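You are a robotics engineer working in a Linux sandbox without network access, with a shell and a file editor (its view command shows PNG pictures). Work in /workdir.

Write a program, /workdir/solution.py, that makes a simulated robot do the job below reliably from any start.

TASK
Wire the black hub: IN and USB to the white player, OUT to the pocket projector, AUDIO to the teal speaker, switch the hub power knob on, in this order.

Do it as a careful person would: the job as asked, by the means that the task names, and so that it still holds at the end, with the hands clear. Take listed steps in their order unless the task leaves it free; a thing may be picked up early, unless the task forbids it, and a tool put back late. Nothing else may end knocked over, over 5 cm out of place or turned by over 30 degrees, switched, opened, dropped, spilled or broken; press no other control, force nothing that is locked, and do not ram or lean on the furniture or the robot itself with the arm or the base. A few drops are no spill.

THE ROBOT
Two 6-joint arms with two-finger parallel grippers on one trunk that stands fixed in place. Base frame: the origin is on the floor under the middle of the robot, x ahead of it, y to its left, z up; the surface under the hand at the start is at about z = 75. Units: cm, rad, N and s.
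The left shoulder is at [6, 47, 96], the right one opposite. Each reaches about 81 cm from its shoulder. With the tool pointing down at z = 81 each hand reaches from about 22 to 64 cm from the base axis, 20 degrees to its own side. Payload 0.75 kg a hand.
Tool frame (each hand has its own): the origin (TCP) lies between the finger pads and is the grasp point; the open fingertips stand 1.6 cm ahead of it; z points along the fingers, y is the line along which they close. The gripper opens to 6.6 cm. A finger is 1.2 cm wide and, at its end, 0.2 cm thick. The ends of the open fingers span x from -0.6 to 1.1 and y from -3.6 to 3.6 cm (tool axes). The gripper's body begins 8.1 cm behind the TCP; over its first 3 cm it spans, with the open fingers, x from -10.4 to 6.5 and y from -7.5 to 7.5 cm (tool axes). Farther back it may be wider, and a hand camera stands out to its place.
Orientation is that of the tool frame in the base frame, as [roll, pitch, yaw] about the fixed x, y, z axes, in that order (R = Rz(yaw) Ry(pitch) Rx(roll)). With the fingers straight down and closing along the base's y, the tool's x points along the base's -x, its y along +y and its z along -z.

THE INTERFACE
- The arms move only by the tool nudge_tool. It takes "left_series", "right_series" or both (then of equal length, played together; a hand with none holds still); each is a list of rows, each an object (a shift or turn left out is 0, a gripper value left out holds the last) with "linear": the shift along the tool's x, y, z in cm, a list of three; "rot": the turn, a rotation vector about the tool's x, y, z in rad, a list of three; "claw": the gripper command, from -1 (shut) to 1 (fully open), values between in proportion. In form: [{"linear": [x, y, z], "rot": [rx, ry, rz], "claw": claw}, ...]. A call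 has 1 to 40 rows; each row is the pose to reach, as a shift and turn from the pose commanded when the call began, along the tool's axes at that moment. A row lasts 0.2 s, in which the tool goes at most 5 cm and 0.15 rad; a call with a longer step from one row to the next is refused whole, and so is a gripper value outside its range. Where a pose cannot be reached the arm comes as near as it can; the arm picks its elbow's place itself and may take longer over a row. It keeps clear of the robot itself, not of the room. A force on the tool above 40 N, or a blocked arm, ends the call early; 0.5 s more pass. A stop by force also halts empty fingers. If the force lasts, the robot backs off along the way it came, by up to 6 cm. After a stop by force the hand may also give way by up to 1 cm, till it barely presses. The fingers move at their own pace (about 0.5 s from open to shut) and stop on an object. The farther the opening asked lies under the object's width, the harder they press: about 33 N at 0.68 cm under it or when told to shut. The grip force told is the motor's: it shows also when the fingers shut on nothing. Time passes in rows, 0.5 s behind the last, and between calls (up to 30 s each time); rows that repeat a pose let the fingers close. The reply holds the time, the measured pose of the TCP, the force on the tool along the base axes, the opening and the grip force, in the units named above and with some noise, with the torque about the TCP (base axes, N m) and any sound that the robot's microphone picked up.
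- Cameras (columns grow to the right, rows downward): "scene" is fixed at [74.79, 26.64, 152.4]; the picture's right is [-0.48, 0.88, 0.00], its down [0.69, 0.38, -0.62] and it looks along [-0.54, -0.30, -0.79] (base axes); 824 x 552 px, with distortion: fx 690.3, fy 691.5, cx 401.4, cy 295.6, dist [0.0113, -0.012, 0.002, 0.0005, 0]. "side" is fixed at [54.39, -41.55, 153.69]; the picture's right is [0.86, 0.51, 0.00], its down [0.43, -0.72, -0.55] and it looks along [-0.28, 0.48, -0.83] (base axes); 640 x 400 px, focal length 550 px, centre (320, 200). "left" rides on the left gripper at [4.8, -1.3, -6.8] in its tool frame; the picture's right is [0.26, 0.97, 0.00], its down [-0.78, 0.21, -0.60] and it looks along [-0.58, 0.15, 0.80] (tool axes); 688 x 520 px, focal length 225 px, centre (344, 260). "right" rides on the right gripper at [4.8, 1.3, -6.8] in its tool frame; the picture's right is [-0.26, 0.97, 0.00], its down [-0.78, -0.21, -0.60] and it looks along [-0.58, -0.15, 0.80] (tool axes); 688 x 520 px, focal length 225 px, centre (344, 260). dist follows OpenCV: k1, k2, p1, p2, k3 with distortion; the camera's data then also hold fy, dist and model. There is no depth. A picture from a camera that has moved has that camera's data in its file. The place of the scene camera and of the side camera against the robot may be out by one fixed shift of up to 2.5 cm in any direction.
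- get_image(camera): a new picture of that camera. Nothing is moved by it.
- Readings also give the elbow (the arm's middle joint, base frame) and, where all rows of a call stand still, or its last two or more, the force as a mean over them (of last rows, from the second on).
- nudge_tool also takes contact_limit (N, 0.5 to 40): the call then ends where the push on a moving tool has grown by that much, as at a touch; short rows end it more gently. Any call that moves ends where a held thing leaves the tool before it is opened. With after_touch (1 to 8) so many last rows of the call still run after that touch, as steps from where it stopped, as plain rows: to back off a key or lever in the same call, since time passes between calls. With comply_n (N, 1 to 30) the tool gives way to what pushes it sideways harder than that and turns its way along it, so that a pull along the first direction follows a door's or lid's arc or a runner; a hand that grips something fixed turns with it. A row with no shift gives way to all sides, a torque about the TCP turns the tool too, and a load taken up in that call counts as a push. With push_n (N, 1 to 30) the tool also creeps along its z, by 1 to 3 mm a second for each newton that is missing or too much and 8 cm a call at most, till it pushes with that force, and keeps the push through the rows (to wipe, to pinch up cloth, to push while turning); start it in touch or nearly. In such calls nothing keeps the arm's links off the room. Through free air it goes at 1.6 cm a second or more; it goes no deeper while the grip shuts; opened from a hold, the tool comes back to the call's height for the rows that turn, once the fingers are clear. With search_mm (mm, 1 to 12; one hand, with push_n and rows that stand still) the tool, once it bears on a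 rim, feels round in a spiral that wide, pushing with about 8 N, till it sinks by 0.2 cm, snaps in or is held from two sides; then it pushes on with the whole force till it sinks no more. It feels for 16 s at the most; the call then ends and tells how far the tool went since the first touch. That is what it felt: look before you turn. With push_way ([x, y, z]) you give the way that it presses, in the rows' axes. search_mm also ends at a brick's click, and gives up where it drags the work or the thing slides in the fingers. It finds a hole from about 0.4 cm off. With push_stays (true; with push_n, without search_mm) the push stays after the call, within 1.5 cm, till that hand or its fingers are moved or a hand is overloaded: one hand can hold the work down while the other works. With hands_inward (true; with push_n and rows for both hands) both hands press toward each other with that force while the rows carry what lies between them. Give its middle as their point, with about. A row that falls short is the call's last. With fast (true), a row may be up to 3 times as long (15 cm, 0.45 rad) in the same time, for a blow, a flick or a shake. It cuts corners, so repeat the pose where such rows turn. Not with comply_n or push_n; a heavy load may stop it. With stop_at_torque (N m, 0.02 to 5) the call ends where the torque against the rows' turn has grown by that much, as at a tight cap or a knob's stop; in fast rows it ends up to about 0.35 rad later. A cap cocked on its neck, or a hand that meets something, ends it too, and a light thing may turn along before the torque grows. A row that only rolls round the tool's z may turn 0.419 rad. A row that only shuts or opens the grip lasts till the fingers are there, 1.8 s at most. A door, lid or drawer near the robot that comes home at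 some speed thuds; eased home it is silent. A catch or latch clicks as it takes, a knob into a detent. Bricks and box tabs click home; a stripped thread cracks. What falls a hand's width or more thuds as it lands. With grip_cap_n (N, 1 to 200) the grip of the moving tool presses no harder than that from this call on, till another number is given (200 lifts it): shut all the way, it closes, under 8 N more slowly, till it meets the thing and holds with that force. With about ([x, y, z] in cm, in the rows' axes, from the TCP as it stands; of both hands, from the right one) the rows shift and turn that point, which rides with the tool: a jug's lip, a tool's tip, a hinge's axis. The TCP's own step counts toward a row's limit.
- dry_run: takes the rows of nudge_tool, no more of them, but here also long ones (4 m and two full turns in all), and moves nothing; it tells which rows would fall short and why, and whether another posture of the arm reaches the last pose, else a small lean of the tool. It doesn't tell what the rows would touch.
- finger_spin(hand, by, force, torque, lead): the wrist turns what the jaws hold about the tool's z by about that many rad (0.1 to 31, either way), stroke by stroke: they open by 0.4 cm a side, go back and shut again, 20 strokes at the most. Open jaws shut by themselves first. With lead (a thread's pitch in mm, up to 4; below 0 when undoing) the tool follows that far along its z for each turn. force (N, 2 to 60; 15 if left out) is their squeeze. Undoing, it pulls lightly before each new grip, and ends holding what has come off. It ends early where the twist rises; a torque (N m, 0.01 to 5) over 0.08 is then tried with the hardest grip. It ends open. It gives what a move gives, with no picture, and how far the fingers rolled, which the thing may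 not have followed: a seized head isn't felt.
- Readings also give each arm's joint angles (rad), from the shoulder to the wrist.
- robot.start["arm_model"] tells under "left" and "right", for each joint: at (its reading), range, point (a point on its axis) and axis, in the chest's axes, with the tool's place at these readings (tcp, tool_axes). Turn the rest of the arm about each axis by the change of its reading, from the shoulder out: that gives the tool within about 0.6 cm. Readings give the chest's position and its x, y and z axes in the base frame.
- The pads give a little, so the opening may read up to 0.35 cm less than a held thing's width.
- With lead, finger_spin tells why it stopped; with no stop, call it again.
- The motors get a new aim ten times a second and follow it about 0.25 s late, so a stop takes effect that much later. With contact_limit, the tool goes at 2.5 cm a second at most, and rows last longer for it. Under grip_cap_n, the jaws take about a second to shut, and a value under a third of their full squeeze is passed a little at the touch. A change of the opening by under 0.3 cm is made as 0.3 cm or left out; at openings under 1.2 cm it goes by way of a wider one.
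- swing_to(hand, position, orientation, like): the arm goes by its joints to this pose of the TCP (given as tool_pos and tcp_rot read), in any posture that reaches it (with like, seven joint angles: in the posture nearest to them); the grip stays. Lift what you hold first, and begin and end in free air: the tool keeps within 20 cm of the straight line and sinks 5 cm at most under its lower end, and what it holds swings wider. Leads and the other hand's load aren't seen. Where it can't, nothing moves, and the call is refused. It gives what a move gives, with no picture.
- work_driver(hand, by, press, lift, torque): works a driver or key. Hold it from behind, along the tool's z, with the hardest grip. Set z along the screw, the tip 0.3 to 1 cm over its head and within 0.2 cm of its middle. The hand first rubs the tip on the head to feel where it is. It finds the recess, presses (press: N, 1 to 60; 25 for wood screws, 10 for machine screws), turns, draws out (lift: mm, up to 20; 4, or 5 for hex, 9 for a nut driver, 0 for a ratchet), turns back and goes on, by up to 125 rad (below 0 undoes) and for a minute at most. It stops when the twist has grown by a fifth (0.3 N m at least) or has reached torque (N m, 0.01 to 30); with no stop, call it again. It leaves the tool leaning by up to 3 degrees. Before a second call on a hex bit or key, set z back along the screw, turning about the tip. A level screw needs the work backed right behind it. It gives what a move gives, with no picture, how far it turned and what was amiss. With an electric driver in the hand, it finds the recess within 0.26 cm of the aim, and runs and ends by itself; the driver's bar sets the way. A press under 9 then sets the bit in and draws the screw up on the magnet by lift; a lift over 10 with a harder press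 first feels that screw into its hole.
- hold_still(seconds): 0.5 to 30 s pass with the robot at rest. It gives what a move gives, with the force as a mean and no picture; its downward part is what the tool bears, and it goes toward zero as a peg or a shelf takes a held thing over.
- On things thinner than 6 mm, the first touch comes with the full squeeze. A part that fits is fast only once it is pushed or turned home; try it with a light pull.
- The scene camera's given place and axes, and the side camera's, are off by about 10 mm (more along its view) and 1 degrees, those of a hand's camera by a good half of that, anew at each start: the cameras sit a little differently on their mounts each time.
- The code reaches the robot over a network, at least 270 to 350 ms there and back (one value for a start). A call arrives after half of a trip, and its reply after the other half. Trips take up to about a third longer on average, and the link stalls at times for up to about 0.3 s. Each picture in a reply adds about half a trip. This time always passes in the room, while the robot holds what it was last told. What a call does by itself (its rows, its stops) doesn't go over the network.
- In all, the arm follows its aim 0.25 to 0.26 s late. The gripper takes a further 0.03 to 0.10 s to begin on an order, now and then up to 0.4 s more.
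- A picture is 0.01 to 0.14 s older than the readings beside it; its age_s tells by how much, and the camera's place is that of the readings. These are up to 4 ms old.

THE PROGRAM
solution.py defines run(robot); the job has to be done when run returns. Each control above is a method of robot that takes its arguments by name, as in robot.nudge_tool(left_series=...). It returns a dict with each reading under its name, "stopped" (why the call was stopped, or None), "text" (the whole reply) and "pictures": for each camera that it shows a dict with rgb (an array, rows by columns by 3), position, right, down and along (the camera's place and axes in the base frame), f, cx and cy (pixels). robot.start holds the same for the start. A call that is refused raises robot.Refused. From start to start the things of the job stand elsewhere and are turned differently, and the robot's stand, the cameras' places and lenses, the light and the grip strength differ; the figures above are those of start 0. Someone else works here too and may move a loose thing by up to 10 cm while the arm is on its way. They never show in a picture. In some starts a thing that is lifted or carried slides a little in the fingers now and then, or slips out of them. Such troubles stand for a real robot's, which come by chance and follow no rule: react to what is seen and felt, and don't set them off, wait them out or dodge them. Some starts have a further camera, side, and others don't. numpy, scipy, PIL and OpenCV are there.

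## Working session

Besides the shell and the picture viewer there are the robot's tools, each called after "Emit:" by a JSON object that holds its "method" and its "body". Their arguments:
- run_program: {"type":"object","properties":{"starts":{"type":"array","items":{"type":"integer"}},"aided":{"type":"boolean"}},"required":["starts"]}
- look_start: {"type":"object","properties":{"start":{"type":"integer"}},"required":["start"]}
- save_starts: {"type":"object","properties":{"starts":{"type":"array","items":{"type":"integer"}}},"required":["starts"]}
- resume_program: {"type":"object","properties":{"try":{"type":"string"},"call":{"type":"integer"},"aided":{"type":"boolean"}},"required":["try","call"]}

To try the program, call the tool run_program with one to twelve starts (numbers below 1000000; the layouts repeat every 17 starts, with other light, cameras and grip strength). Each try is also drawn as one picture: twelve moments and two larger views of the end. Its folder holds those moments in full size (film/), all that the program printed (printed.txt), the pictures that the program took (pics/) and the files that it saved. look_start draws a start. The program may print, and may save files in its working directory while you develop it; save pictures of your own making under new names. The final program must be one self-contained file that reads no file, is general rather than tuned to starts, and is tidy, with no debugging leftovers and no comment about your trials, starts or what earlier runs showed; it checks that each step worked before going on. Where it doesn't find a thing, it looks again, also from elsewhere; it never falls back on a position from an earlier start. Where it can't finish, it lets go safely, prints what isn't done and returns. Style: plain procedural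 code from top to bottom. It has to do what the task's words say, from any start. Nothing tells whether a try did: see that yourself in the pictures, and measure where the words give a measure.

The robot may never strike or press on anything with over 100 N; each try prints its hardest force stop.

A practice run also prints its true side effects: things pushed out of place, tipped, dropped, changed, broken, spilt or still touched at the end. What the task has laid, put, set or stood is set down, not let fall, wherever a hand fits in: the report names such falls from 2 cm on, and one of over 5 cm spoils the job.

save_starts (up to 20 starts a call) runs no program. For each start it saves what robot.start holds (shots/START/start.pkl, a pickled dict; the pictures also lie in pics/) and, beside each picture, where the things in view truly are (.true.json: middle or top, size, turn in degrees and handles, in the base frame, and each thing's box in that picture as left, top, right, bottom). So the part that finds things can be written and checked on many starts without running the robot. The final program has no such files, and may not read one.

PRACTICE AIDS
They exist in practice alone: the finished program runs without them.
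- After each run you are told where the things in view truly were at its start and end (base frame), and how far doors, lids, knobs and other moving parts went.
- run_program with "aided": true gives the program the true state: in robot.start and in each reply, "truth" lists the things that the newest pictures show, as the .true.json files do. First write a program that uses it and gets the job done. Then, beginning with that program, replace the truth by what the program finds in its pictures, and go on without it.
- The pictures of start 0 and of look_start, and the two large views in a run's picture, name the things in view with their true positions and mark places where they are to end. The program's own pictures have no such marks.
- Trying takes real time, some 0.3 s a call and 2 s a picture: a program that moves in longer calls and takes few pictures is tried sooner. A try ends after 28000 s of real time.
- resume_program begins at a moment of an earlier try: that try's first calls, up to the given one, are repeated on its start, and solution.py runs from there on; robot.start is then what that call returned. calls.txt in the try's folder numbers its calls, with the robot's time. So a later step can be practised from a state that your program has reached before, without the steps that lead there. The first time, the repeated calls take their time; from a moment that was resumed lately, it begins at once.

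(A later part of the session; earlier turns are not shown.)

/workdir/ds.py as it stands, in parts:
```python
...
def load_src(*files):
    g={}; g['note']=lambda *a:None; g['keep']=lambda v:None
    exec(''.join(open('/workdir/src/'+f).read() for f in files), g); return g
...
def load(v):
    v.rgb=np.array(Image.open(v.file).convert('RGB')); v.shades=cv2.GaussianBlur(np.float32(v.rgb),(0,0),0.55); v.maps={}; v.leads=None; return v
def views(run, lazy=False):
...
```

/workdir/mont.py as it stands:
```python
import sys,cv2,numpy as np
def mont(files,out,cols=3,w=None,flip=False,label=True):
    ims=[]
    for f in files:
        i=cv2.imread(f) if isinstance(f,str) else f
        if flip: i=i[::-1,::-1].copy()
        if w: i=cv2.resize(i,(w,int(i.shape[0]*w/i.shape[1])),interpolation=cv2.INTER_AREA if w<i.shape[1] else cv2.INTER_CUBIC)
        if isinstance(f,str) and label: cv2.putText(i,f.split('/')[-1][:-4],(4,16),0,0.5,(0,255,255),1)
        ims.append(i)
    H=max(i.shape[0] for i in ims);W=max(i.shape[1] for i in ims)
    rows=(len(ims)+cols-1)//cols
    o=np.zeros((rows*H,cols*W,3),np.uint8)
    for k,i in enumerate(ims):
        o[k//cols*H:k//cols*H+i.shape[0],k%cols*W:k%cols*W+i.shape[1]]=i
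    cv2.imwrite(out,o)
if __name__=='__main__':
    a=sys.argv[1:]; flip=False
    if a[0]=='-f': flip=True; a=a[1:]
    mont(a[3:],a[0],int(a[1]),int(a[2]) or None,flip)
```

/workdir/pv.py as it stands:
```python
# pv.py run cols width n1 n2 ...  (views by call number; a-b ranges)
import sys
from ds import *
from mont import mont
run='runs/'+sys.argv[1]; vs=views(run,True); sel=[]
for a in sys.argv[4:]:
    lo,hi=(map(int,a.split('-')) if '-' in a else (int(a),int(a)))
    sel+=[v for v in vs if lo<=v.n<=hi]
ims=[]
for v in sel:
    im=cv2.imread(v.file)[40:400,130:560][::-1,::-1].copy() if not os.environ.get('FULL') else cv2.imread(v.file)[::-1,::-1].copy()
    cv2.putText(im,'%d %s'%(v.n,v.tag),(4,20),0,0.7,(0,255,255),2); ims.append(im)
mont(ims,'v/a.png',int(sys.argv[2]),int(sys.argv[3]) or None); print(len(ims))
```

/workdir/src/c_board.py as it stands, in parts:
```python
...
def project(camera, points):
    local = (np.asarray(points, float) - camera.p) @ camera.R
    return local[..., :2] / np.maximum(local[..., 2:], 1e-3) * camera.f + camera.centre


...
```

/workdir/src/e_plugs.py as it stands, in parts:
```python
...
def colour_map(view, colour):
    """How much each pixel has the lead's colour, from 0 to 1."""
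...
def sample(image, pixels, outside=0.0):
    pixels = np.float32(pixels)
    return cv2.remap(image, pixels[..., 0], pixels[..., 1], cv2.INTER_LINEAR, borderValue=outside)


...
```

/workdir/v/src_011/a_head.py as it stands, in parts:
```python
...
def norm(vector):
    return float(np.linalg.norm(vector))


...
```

View /workdir/v/b.png

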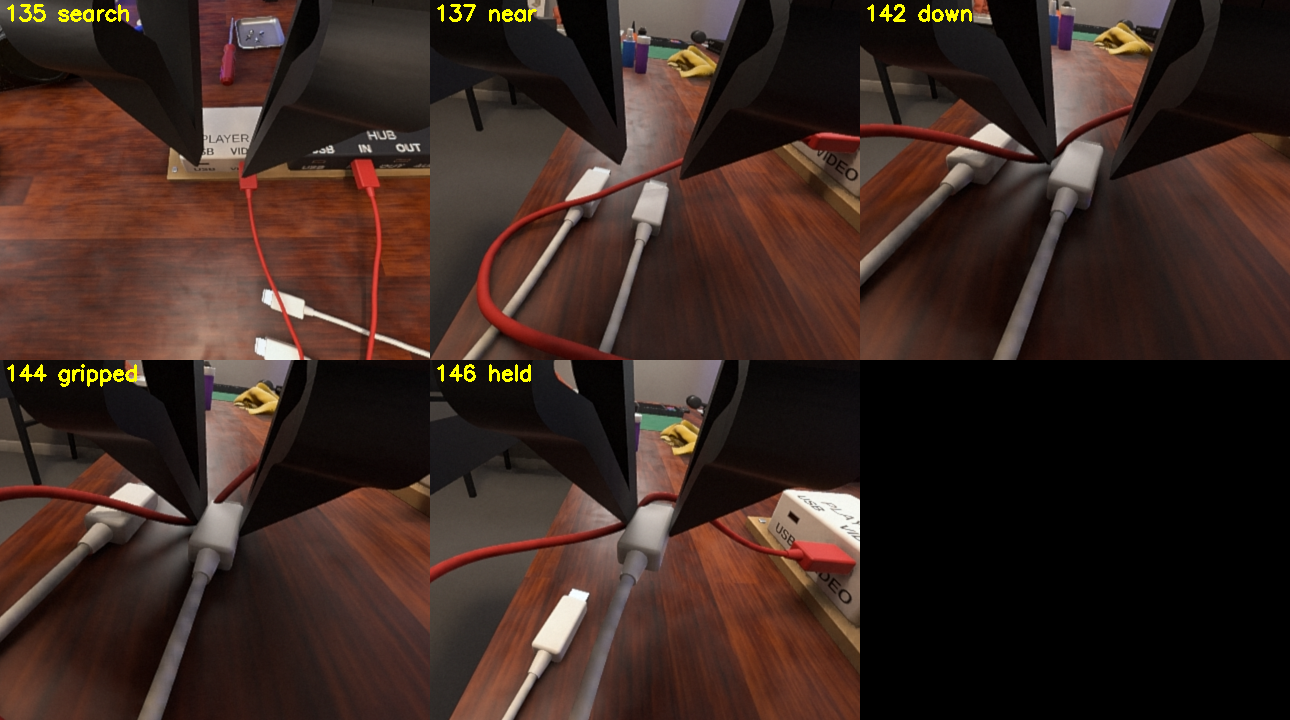

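```bash
cd /workdir && sed -n '/^237 /,/^250 /p' runs/011_start32/notes.txt | cut -c1-170; python3 pv.py 011_start32 3 0 228-250; cp v/a.png v/b.png; grep -E "knob|turned" runs/011_start19/notes.txt | cut -c1-150;  grep -E "knob|turned" runs/011_start31/notes.txt | cut -c1-150; tail -5 runs/011_start32/calls.txt | cut -c1-200
```

```text
237 381s register 10 0
237 381s gripped 1.89 prior [-1.04 -0 1.85] fit [-1.03 0.04 1.86] [-0.34 0.17 0.22] 0.93 || est-true [0.15 0.09 -0] yaw -60 tilt 90
239 384s register 8 0
239 384s held [0.01 0.01 -0.03] [-0.3 0.6 0] 0.91 [0.04 0 -0.05] [-0.2 0.2 0.1] 0.90 
242 391s glide 0.60 [0.02 -0.08 -0.31] [-0.01 0.03 0.12]
243 392s glide 0 [0.03 0.01 0.03] [-0.02 0.03 0.11]
246 397s TEXT heard: thud
246 397s MARK blue
248 400s register 5 17
248 400s off [-0 0.03 0.01] [-0.11 0.06 -0.05]
248 400s search blue [([-7.4, -6.4, 0.6], 45, 0.89)]
248 400s PLAN blue hub OUT left [10 -4.58] 1.50
251 409s register 8 9
251 409s off [-0.02 0.06 -0.01] [-0.04 -0.05 0.06]
251 409s near [-7.43 -6.55 0.59] 45.71 0.85 moved [0.01 -0.13 -0] || est-true [0.25 -0 -0.3] yaw 46 tilt 81
252 412s glide 2.20 [-0.04 -0.12 -0.25] [0.02 0.05 0.1]
253 414s glide 1.20 [-0.07 -0.05 -0.27] [0.06 0.08 0.26]
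254 415s glide 0.50 [0.03 -0.22 0.17] [0.04 0.21 0.16]
255 416s glide 0 [0.11 -0 0.12] [-0.02 0.22 0.08]
256 416s register 10 0
256 416s down [-7.37 -6.45 0.49] 0.83 || est-true [0.31 0.11 -0.28] yaw 46 tilt 81
258 418s register 10 0
258 418s gripped 1.92 prior [-1.06 0 1.74] fit [-1.05 0.05 1.73] [-0.21 0.05 -0.33] 0.85 || est-true [0.25 0.14 -0.27] yaw 45 tilt 81
260 421s register 7 12
260 421s off [-0.04 0.03 0] [-0.01 -0.03 0.1]
260 421s held [0.02 0.01 -0.03] [0.1 1.5 0] 0.89 [0.02 0 -0.04] [0.8 2.5 0.1] 0.93 
262 424s register 7 21
262 424s off [-0.01 0.02 -0.01] [0.08 0.02 -0.02]
262 424s held [0.01 0.01 -0.01] [-0.2 1.2 0.1] 0.95 [-0.07 0 0.02] [0.9 4 0.5] 0.97 
264 427s register 9 11
264 427s off [-0 -0 -0.01] [0.07 -0.06 -0.01]
264 427s held [0.02 0.01 0.01] [-0.3 0.7 -0] 0.93 [-0.07 -0.02 0.07] [0.6 3.3 0.3] 0.99 
265 429s glide 1.80 [0.05 -0.03 -0.22] [-0.02 0.01 0.09]
266 430s glide 1.55 [-0.12 -0.12 0.12] [0.05 0.08 0.02]
267 432s glide 1.35 [-0.02 0.17 -0.32] [0.06 -0.02 0.21]
268 433s glide 1.20 [-0.14 0.16 -0.32] [0.15 -0.11 0.4]
269 434s glide 1.07 [0.03 -0.05 0.08] [0.13 -0.09 0.36]
270 435s glide 0.95 [0.04 -0.03 0.07] [0.1 -0.07 0.31]
271 437s press 0 0.00 [-0.91 -0.02 0.03] F [0 -0 1]
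272 438s press 3 0.00 [-0.72 0.13 0.14] F [-5 2 0]
273 439s press 6 0.00 [-0.68 0.08 0.1] F [-10 3 -1]
274 441s press 9 0.00 [-0.59 0.03 0.08] F [-10 1 -2]
275 442s press 12 0.00 [-0.49 0.01 0.06] F [-15 2 -2]
276 444s press 15 0.00 [-0.47 -0.03 0.05] F [-22 5 -1]
277 447s TEXT heard: snap
277 447s press 18 0.03 [0.14 0.01 -0.18] F [-15 -1 -8]
277 447s RESULT blue snap 18 [0.91 0.72 0.68 0.59 0.49 0.47 -0.14]
281 452s register 7 25
281 452s off [-0.01 0.01 0] [0.04 -0 0.02]
281 452s seated hub OUT [0.02 0.01 -0.02] [-0.31 1.22 0.22] 1.00 || est-true [0.27 0 -0.08] yaw 1 tilt 88
282 454s MARK green
285 461s register 5 0
285 461s search green [([-12.5, -34.2, 0.6], -79, 1.0), ([-16.6, -35.0, 0.6], -79, 1.0)]
285 461s PLAN green hub AUDIO right [25 0] 1.50
287 468s register 10 0
287 468s near [-12.57 -34.11 0.61] -79.35 1.00 moved [-0.1 0.1 0.01] || est-true [0.15 0.06 0] yaw -79 tilt 90
288 471s glide 2.20 [-0.09 0.25 -0.08] [0.03 -0.1 0.03]
289 472s glide 1.20 [-0.15 0.09 -0.05] [0.13 -0.15 0.07]
290 474s glide 0.50 [0.05 -0.01 0.01] [0.1 -0.14 0.06]
291 475s glide 0 [-0.04 0.12 -0] [0.12 -0.22 0.06]
292 475s register 10 0
292 475s down [-12.58 -34.08 0.59] 1.00 || est-true [0.14 0.09 -0.04] yaw -79 tilt 90
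294 476s register 10 0
294 476s gripped 1.05 prior [-1.12 -0 1.94] fit [-1.14 0.05 1.94] [-0 -0.05 -0.01] 0.78 || est-true [0.11 0.11 -0] yaw -79 tilt 90
296 479s register 8 0
296 479s held [0.01 0.01 -0.02] [0 0.4 0.2] 0.73 [0.13 -0.02 -0.07] [-0 -1.8 0.6] 0.80 
298 485s register 8 20
298 485s off [0 -0.04 -0.07] [0.05 -0.01 0.05]
298 485s held [0 -0 -0] [0 -0 0.2] 0.75 [0.08 -0.02 -0.04] [-0 -1.4 0.5] 0.77 
300 487s register 10 9
300 487s off [0.03 -0.1 -0.05] [0.06 0.08 0.04]
300 487s held [0.02 -0.02 0.01] [-0 -0.1 0] 0.71 [0.12 -0.04 -0.03] [-0 -1.6 0.4] 0.75 
301 489s glide 2.30 [-0.2 0.03 -0.29] [0.08 -0.01 0.12]
302 490s glide 2.05 [0.07 -0.03 -0.07] [0.04 0.01 0.16]
303 491s glide 1.85 [0.17 0.06 -0.02] [-0.07 -0.02 0.17]
304 493s glide 1.70 [0.03 0.1 0.11] [-0.09 -0.08 0.1]
305 494s glide 1.57 [-0.05 0.11 0.02] [-0.06 -0.14 0.09]
306 495s glide 1.45 [-0.12 -0.04 -0.19] [0.01 -0.12 0.21]
307 497s press 0 0.00 [-1.59 -0.13 -0.31] F [1 1 0]
308 498s press 3 0.00 [-1.3 -0.36 -0.31] F [-3 -0 0]
309 499s press 6 0.00 [-1.29 -0.35 -0.26] F [-10 -5 -1]
310 501s press 9 0.00 [-1.27 -0.34 -0.28] F [-10 0 0]
310 501s RESULT green NO 9 [1.59 1.3 1.29 1.27]
313 504s register 10 7
313 504s off [0.01 -0.06 -0.04] [0.05 0.06 0.07]
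313 504s held [0.02 -0.03 0.01] [-0 -0.3 -0] 0.69 [0.13 -0.05 -0.03] [-0 -2 0.4] 0.76 
314 506s glide 2.30 [-0.07 0.18 -0.15] [0.03 -0.07 0.06]
315 508s glide 2.05 [-0.13 -0.01 -0.1] [0.11 -0.07 0.12]
316 509s glide 1.85 [-0.06 0.09 -0.08] [0.14 -0.12 0.17]
317 510s glide 1.70 [0.03 0.01 0] [0.12 -0.12 0.17]
318 511s glide 1.57 [-0.06 0.01 -0.07] [0.16 -0.13 0.22]
319 512s glide 1.45 [0.14 -0.08 -0.04] [0.08 -0.08 0.24]
320 514s press 0 0.00 [-1.28 -0.04 -0.01] F [-4 -5 0]
321 515s press 3 0.00 [-1.15 -0.02 0.11] F [-6 -4 -0]
322 517s press 6 0.00 [-1 -0 0.06] F [-7 -2 -2]
323 518s press 9 0.00 [-0.72 -0.01 0.04] F [-5 5 -1]
324 520s press 12 0.00 [-0.6 -0.07 0.11] F [-10 1 -3]
325 521s press 15 0.00 [-0.47 -0 0.1] F [-16 -3 -1]
326 522s press 18 0.00 [-0.43 0.02 0.1] F [-21 -6 -1]
327 526s TEXT heard: snap
327 526s press 21 0.03 [0.2 -0.03 -0] F [-17 -3 -7]
327 526s RESULT green snap 21 [1.28 1.15 1 0.72 0.6 0.47 0.43 -0.2]
331 530s register 8 19
331 530s off [0 -0 -0.05] [0.05 -0.07 0.05]
331 530s seated hub AUDIO [0.09 -0.02 0.02] [0.03 -0.31 0.92] 0.98 || est-true [0.29 -0.05 0.01] yaw 1 tilt 89
332 532s MARK green
334 535s register 5 9
334 535s off [-0.01 0.04 0.03] [-0.12 0.02 -0.03]
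334 535s search green [([-16.7, -29.5, 0.6], -75, 1.0)]
334 535s PLAN green speaker AUDIO right [25 0] 1.50
336 541s register 9 0
336 541s near [-16.83 -29.45 0.62] -74.97 1.00 moved [-0.1 0.03 0.02] || est-true [0.19 0 0.02] yaw -75 tilt 90
337 544s glide 2.20 [-0.03 0.23 -0.03] [0.01 -0.09 0.01]
338 546s glide 1.20 [0.02 0.18 0.02] [-0 -0.2 -0]
339 547s glide 0.50 [-0 0.06 0.13] [-0 -0.24 -0.08]
340 548s glide 0 [0.01 0.04 -0.11] [-0.01 -0.26 -0.02]
341 548s register 10 0
341 548s down [-16.8 -29.36 0.64] 1.00 || est-true [0.2 0.08 0.01] yaw -75 tilt 90
343 550s register 10 0
343 550s gripped 1.08 prior [-1.07 -0 1.79] fit [-1.06 0.02 1.78] [0.02 -0.12 0.46] 0.80 || est-true [0.19 0.13 0] yaw -74 tilt 90
345 553s register 8 7
345 553s off [0.01 -0.07 0] [0.15 -0.24 -0.24]
345 553s held [0.02 0.03 0.01] [0 -0.3 0.2] 0.79 [0.09 0.02 -0.02] [-0 -1.6 0.6] 0.80 
347 557s register 8 7
347 557s off [0.11 -0.02 0.09] [0.01 -0.17 -0.17]
347 557s held [0.02 0.02 0.02] [0 -0.4 -0.1] 0.74 [0.12 -0 -0.02] [0 -1.2 0.1] 0.77 
349 559s register 10 0
349 559s held [0.02 0.01 0.02] [0 -0.5 -0.2] 0.70 [0.12 -0.01 -0.02] [-0 -1.7 0.1] 0.71 
350 561s glide 2.30 [-0.19 0.13 -0.12] [0.07 -0.05 0.05]
351 562s glide 2.05 [-0.13 0.02 -0.11] [0.15 -0.07 0.11]
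352 564s glide 1.85 [-0.07 0.1 -0.01] [0.19 -0.13 0.12]
353 565s glide 1.70 [-0.07 0.13 0.02] [0.23 -0.21 0.1]
354 566s glide 1.57 [-0.1 0.09 -0.01] [0.3 -0.26 0.11]
355 567s glide 1.45 [0.02 -0.15 -0.1] [0.29 -0.17 0.17]
356 569s press 0 0.00 [-1.43 -0.13 -0.1] F [-2 -0 0]
357 570s press 3 0.00 [-1.42 -0.12 -0.1] F [-4 -1 1]
358 572s press 6 0.00 [-1.33 -0.04 -0.02] F [-6 1 0]
359 573s press 9 0.00 [-1.29 0.02 0.02] F [-9 0 -3]
360 574s press 12 0.00 [-1.04 0.04 0.07] F [-7 2 -5]
361 576s press 15 0.00 [-0.72 0.02 0.13] F [-13 1 -4]
362 577s press 18 0.00 [-0.69 0.03 0.12] F [-20 -1 -3]
363 580s press 21 0.03 [-0.15 0.03 0.1] F [-13 3 -10]
364 582s press 24 0.00 [-0.1 0.05 0.08] F [-25 0 -6]
365 585s TEXT heard: snap
365 585s press 27 0.03 [0.59 0.04 0.11] F [-18 4 -6]
365 585s RESULT green snap 27 [1.43 1.42 1.33 1.29 1.04 0.72 0.69 0.15 0.1 -0.59]
369 589s register 8 0
369 589s seated speaker AUDIO [-0.11 0.04 -0.03] [-0.04 0.11 -0.28] 1.00 || est-true [0.09 0.01 -0.02] yaw 0 tilt 90
370 591s MARK knob
373 599s register 6 20
373 599s off [-0.04 -0 -0.02] [0.04 -0.06 0.09]
373 599s knob left [26 -36.67 48.7] 37.68 [0]
375 605s glide 1.50 [-0.08 -0.07 -0.27] [0.03 0.03 0.11]
376 606s glide 0.60 [-0.2 0.01 -0.1] [0.15 0.02 0.17]
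377 607s glide 0 [0.09 -0.02 -0.07] [0.1 0.03 0.21]
379 614s turned [0.12 -0.02 0.08] [-3.01 1.99 1.3]
383 620s register 6 20
383 620s off [-0.05 -0 -0.01] [0 -0.05 0.06]
383 620s knob left [26 -36.67 48.7] -34.31 [86]
385 624s glide 1.50 [-0.23 0.03 -0.37] [0.09 -0.01 0.15]
386 625s glide 0.60 [-0.04 -0.18 -0.19] [0.11 0.09 0.26]
387 626s glide 0 [-0.03 -0.13 0] [0.13 0.17 0.26]
389 633s turned [0.31 -0.22 0.48] [-5.11 2.69 2.8]
393 637s register 6 20
393 637s off [-0.03 0 0.01] [0 -0.07 0.08]
393 637s knob left [26 -36.67 48.7] -39.80 [90]
395 641s glide 1.50 [-0.14 0.06 -0.16] [0.05 -0.02 0.06]
396 642s glide 0.60 [-0.07 -0.09 -0.11] [0.1 0.03 0.13]
397 643s glide 0 [-0.14 -0.05 -0.22] [0.18 0.07 0.26]
399 650s turned [0.34 -0.07 0.5] [-4.11 2.89 3.2]
403 654s register 6 20
403 654s off [-0.01 0 0.02] [0.03 -0.07 0.08]
403 654s knob left [26 -36.67 48.7] -41.71 [90]
6
340 556s MARK knob
343 564s knob left [38 -43.16 25.78] 41.89 [0]
349 578s turned [0.2 -0.04 0.07] [-5.27 3.54 2.6]
353 584s knob left [38 -43.16 25.78] -2.37 [50.9]
359 598s turned [0.21 -0.38 0.65] [-5.88 2.85 1.5]
363 604s knob left [38 -43.16 25.78] -38.32 [90]
369 617s turned [0.03 -0.17 0.24] [-4.77 4.14 1.6]
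373 623s knob left [38 -43.16 25.78] -39.73 [90]
379 636s turned [0.36 -0.04 0.3] [-2.08 1.82 2.1]
383 642s knob left [38 -43.16 25.78] -37.17 [90]
389 655s turned [0.36 -0.05 0.32] [-2.08 1.92 2.6]
393 660s knob left [38 -43.16 25.78] -39.21 [90]
399 673s turned [0.26 0.14 0.2] [-3.97 3.43 3.1]
403 680s knob left [38 -43.16 25.78] -39.82 [90]
409 693s turned [0.38 -0.04 0.35] [-1.99 1.32 1.8]
    raise Trouble("the knob is not at ON")
<run_path>.Trouble: the knob is not at ON
330 554s MARK knob
332 558s knob right [38 42.24 34.38] 38.49 [0]
338 572s turned [0.33 -0.2 0.05] [-4.64 -5.77 1.2]
342 578s knob right [38 42.24 34.38] -23.94 [69.7]
348 592s turned [0.25 0.33 0.33] [-3.94 -5.37 2.8]
352 598s knob right [38 42.24 34.38] -42.48 [90]
400 651.0 s nudge_tool
401 652.8 s nudge_tool
402 654.2 s nudge_tool
403 654.5 s get_image
404 659.3 s nudge_tool
```

View /workdir/v/b.png

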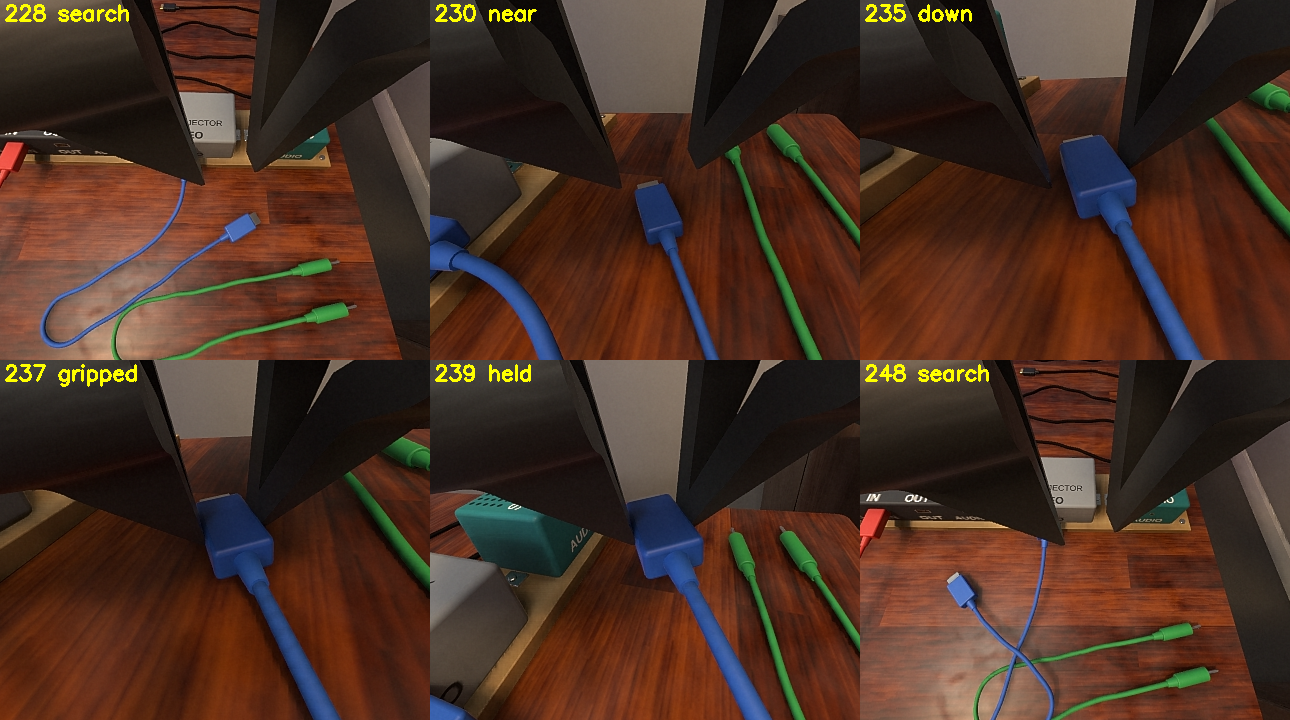

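```bash
cd /workdir && cat > t15.py <<'E'
from show import *
g=load_src('a_head.py','b_arm.py','c_board.py','e_plugs.py'); globals().update({k:v for k,v in g.items() if not k.startswith('__')})
KNOB=np.array([5.18,0,7.8])
def pointer_angle(view):
    span = np.linspace(-1.5, 1.5, 61)
    offsets = np.stack(np.meshgrid(span, span, [0]), -1)[:, :, 0]
    red = sample(colour_map(view, "red"), project(view, KNOB + offsets)) * (np.linalg.norm(offsets, axis=2) < 1.25)
    spots, red = offsets[..., 0] + 1j * offsets[..., 1], red
    if red.sum() < 15: return None,None,red
    middle = (spots * red).sum() / red.sum()
    axis = np.sqrt(((spots - middle) ** 2 * red).sum())
    return float(np.angle(axis * np.sign((axis / middle).real))), middle, red
ims=[]
for run in ['010_start0','011_start19','011_start22','011_start31','011_start32']:
    for v in views('runs/'+run,True):
        if v.tag!='knob': continue
        load(v); a,m,red=pointer_angle(v)
        print(run,v.n,v.hand,'%.1f'%np.degrees(a),'%.1f %.2f'%(np.degrees(np.angle(m)),abs(m)),'sum %.0f'%red.sum(),[t.get('now') for t in v.truth if 'knob' in t['name']])
        span = np.linspace(-1.5, 1.5, 61); offsets = np.stack(np.meshgrid(span, span, [0]), -1)[:, :, 0]
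        im=np.uint8(sample(v.shades,project(v,KNOB+offsets)))[...,::-1]
        ims.append(cv2.resize(np.hstack([im,np.dstack([np.uint8(red*255)]*3)]),None,fx=2,fy=2))
mont(ims,'v/a.png',5)
E
python3 t15.py
```

```text
010_start0 451 left -34.1 39.8 0.69 sum 233 [0.0]
010_start0 461 left -6.1 -36.0 0.67 sum 211 [90.0]
011_start19 343 left 81.5 39.7 0.72 sum 179 [0.0]
011_start19 353 left -8.1 -2.9 0.74 sum 180 [50.9]
011_start19 363 left -54.3 -40.2 0.67 sum 157 [90.0]
011_start19 373 left -53.4 -42.3 0.65 sum 148 [90.0]
011_start19 383 left -46.8 -38.7 0.65 sum 155 [90.0]
011_start19 393 left -80.4 -35.7 0.70 sum 170 [90.0]
011_start19 403 left -63.1 -38.1 0.68 sum 163 [90.0]
011_start22 348 left 114.4 41.0 0.70 sum 197 [0.0]
011_start22 358 left -41.3 -41.9 0.69 sum 167 [90.0]
011_start22 368 left -50.9 -39.0 0.69 sum 161 [90.0]
011_start22 378 left 46.9 -32.6 0.69 sum 194 [90.0]
011_start22 388 left -47.6 -40.4 0.68 sum 163 [90.0]
011_start22 398 left -40.2 -38.7 0.69 sum 166 [90.0]
011_start22 408 left -42.2 -39.5 0.68 sum 164 [90.0]
011_start31 332 right 48.4 40.7 0.72 sum 109 [0.0]
011_start31 342 right -21.9 -25.4 0.76 sum 124 [69.7]
011_start31 352 right -97.6 -39.6 0.75 sum 136 [90.0]
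011_start32 373 left 44.3 41.1 0.73 sum 160 [0.0]
011_start32 383 left -41.9 -37.3 0.72 sum 155 [86.0]
011_start32 393 left -45.3 -39.4 0.71 sum 170 [90.0]
011_start32 403 left -47.8 -40.7 0.70 sum 174 [90.0]
```

View /workdir/v/a.png

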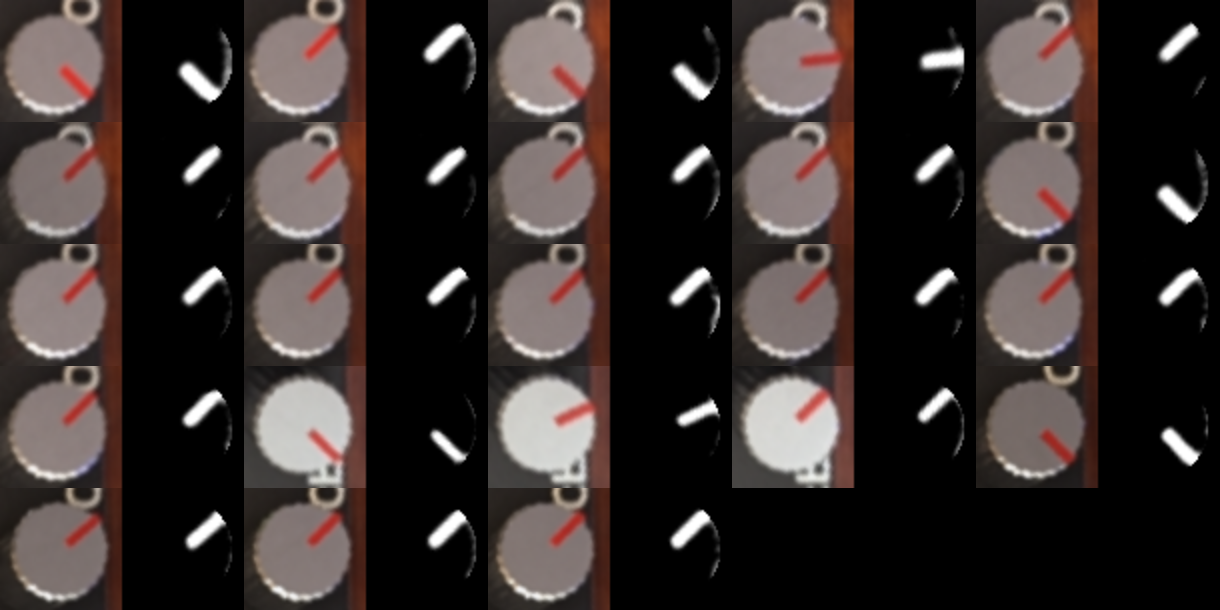

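```bash
cd /workdir && python3 - <<'E'
import re
s=open('t15.py').read()
a=s.index('def pointer_angle'); b=s.index('ims=[]')
s=s[:a]+'''def pointer_angle(view):
    span = np.linspace(-1.5, 1.5, 61)
    spots = span + 1j * span[:, None]
    red = sample(colour_map(view, "red"), project(view, KNOB + np.dstack([spots.real, spots.imag, 0 * spots.real])))
    inner = red * (abs(spots) < 0.95)
    middle = (spots * inner).sum() / inner.sum()
    mark = red * (abs(spots - middle) < 0.42)
    middle = (spots * mark).sum() / mark.sum()
    axis = np.sqrt(((spots - middle) ** 2 * mark).sum())
    return float(np.angle(axis * np.sign((axis / middle).real))), middle, mark
'''+s[b:]
open('t15.py','w').write(s)
E
python3 t15.py
```

```text
010_start0 451 left 45.0 55.8 0.53 sum 132 [0.0]
010_start0 461 left -45.3 -48.8 0.50 sum 121 [90.0]
011_start19 343 left 46.1 47.0 0.60 sum 118 [0.0]
011_start19 353 left -7.8 -2.2 0.58 sum 119 [50.9]
011_start19 363 left -44.7 -43.0 0.54 sum 106 [90.0]
011_start19 373 left -45.3 -44.6 0.54 sum 106 [90.0]
011_start19 383 left -45.8 -41.7 0.54 sum 110 [90.0]
011_start19 393 left -45.9 -43.9 0.56 sum 109 [90.0]
011_start19 403 left -45.7 -44.6 0.56 sum 109 [90.0]
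011_start22 348 left 45.5 52.8 0.56 sum 123 [0.0]
011_start22 358 left -45.6 -46.0 0.53 sum 109 [90.0]
011_start22 368 left -44.9 -44.1 0.55 sum 108 [90.0]
011_start22 378 left -44.6 -45.2 0.52 sum 113 [90.0]
011_start22 388 left -45.3 -43.6 0.54 sum 111 [90.0]
011_start22 398 left -44.6 -44.0 0.54 sum 108 [90.0]
011_start22 408 left -45.8 -44.7 0.54 sum 110 [90.0]
011_start31 332 right 44.5 43.7 0.61 sum 80 [0.0]
011_start31 342 right -25.2 -27.2 0.62 sum 88 [69.7]
011_start31 352 right -44.8 -47.6 0.62 sum 90 [90.0]
011_start32 373 left 47.4 43.0 0.58 sum 110 [0.0]
011_start32 383 left -41.8 -38.8 0.57 sum 108 [86.0]
011_start32 393 left -44.7 -44.7 0.56 sum 111 [90.0]
011_start32 403 left -45.4 -46.9 0.54 sum 110 [90.0]
```

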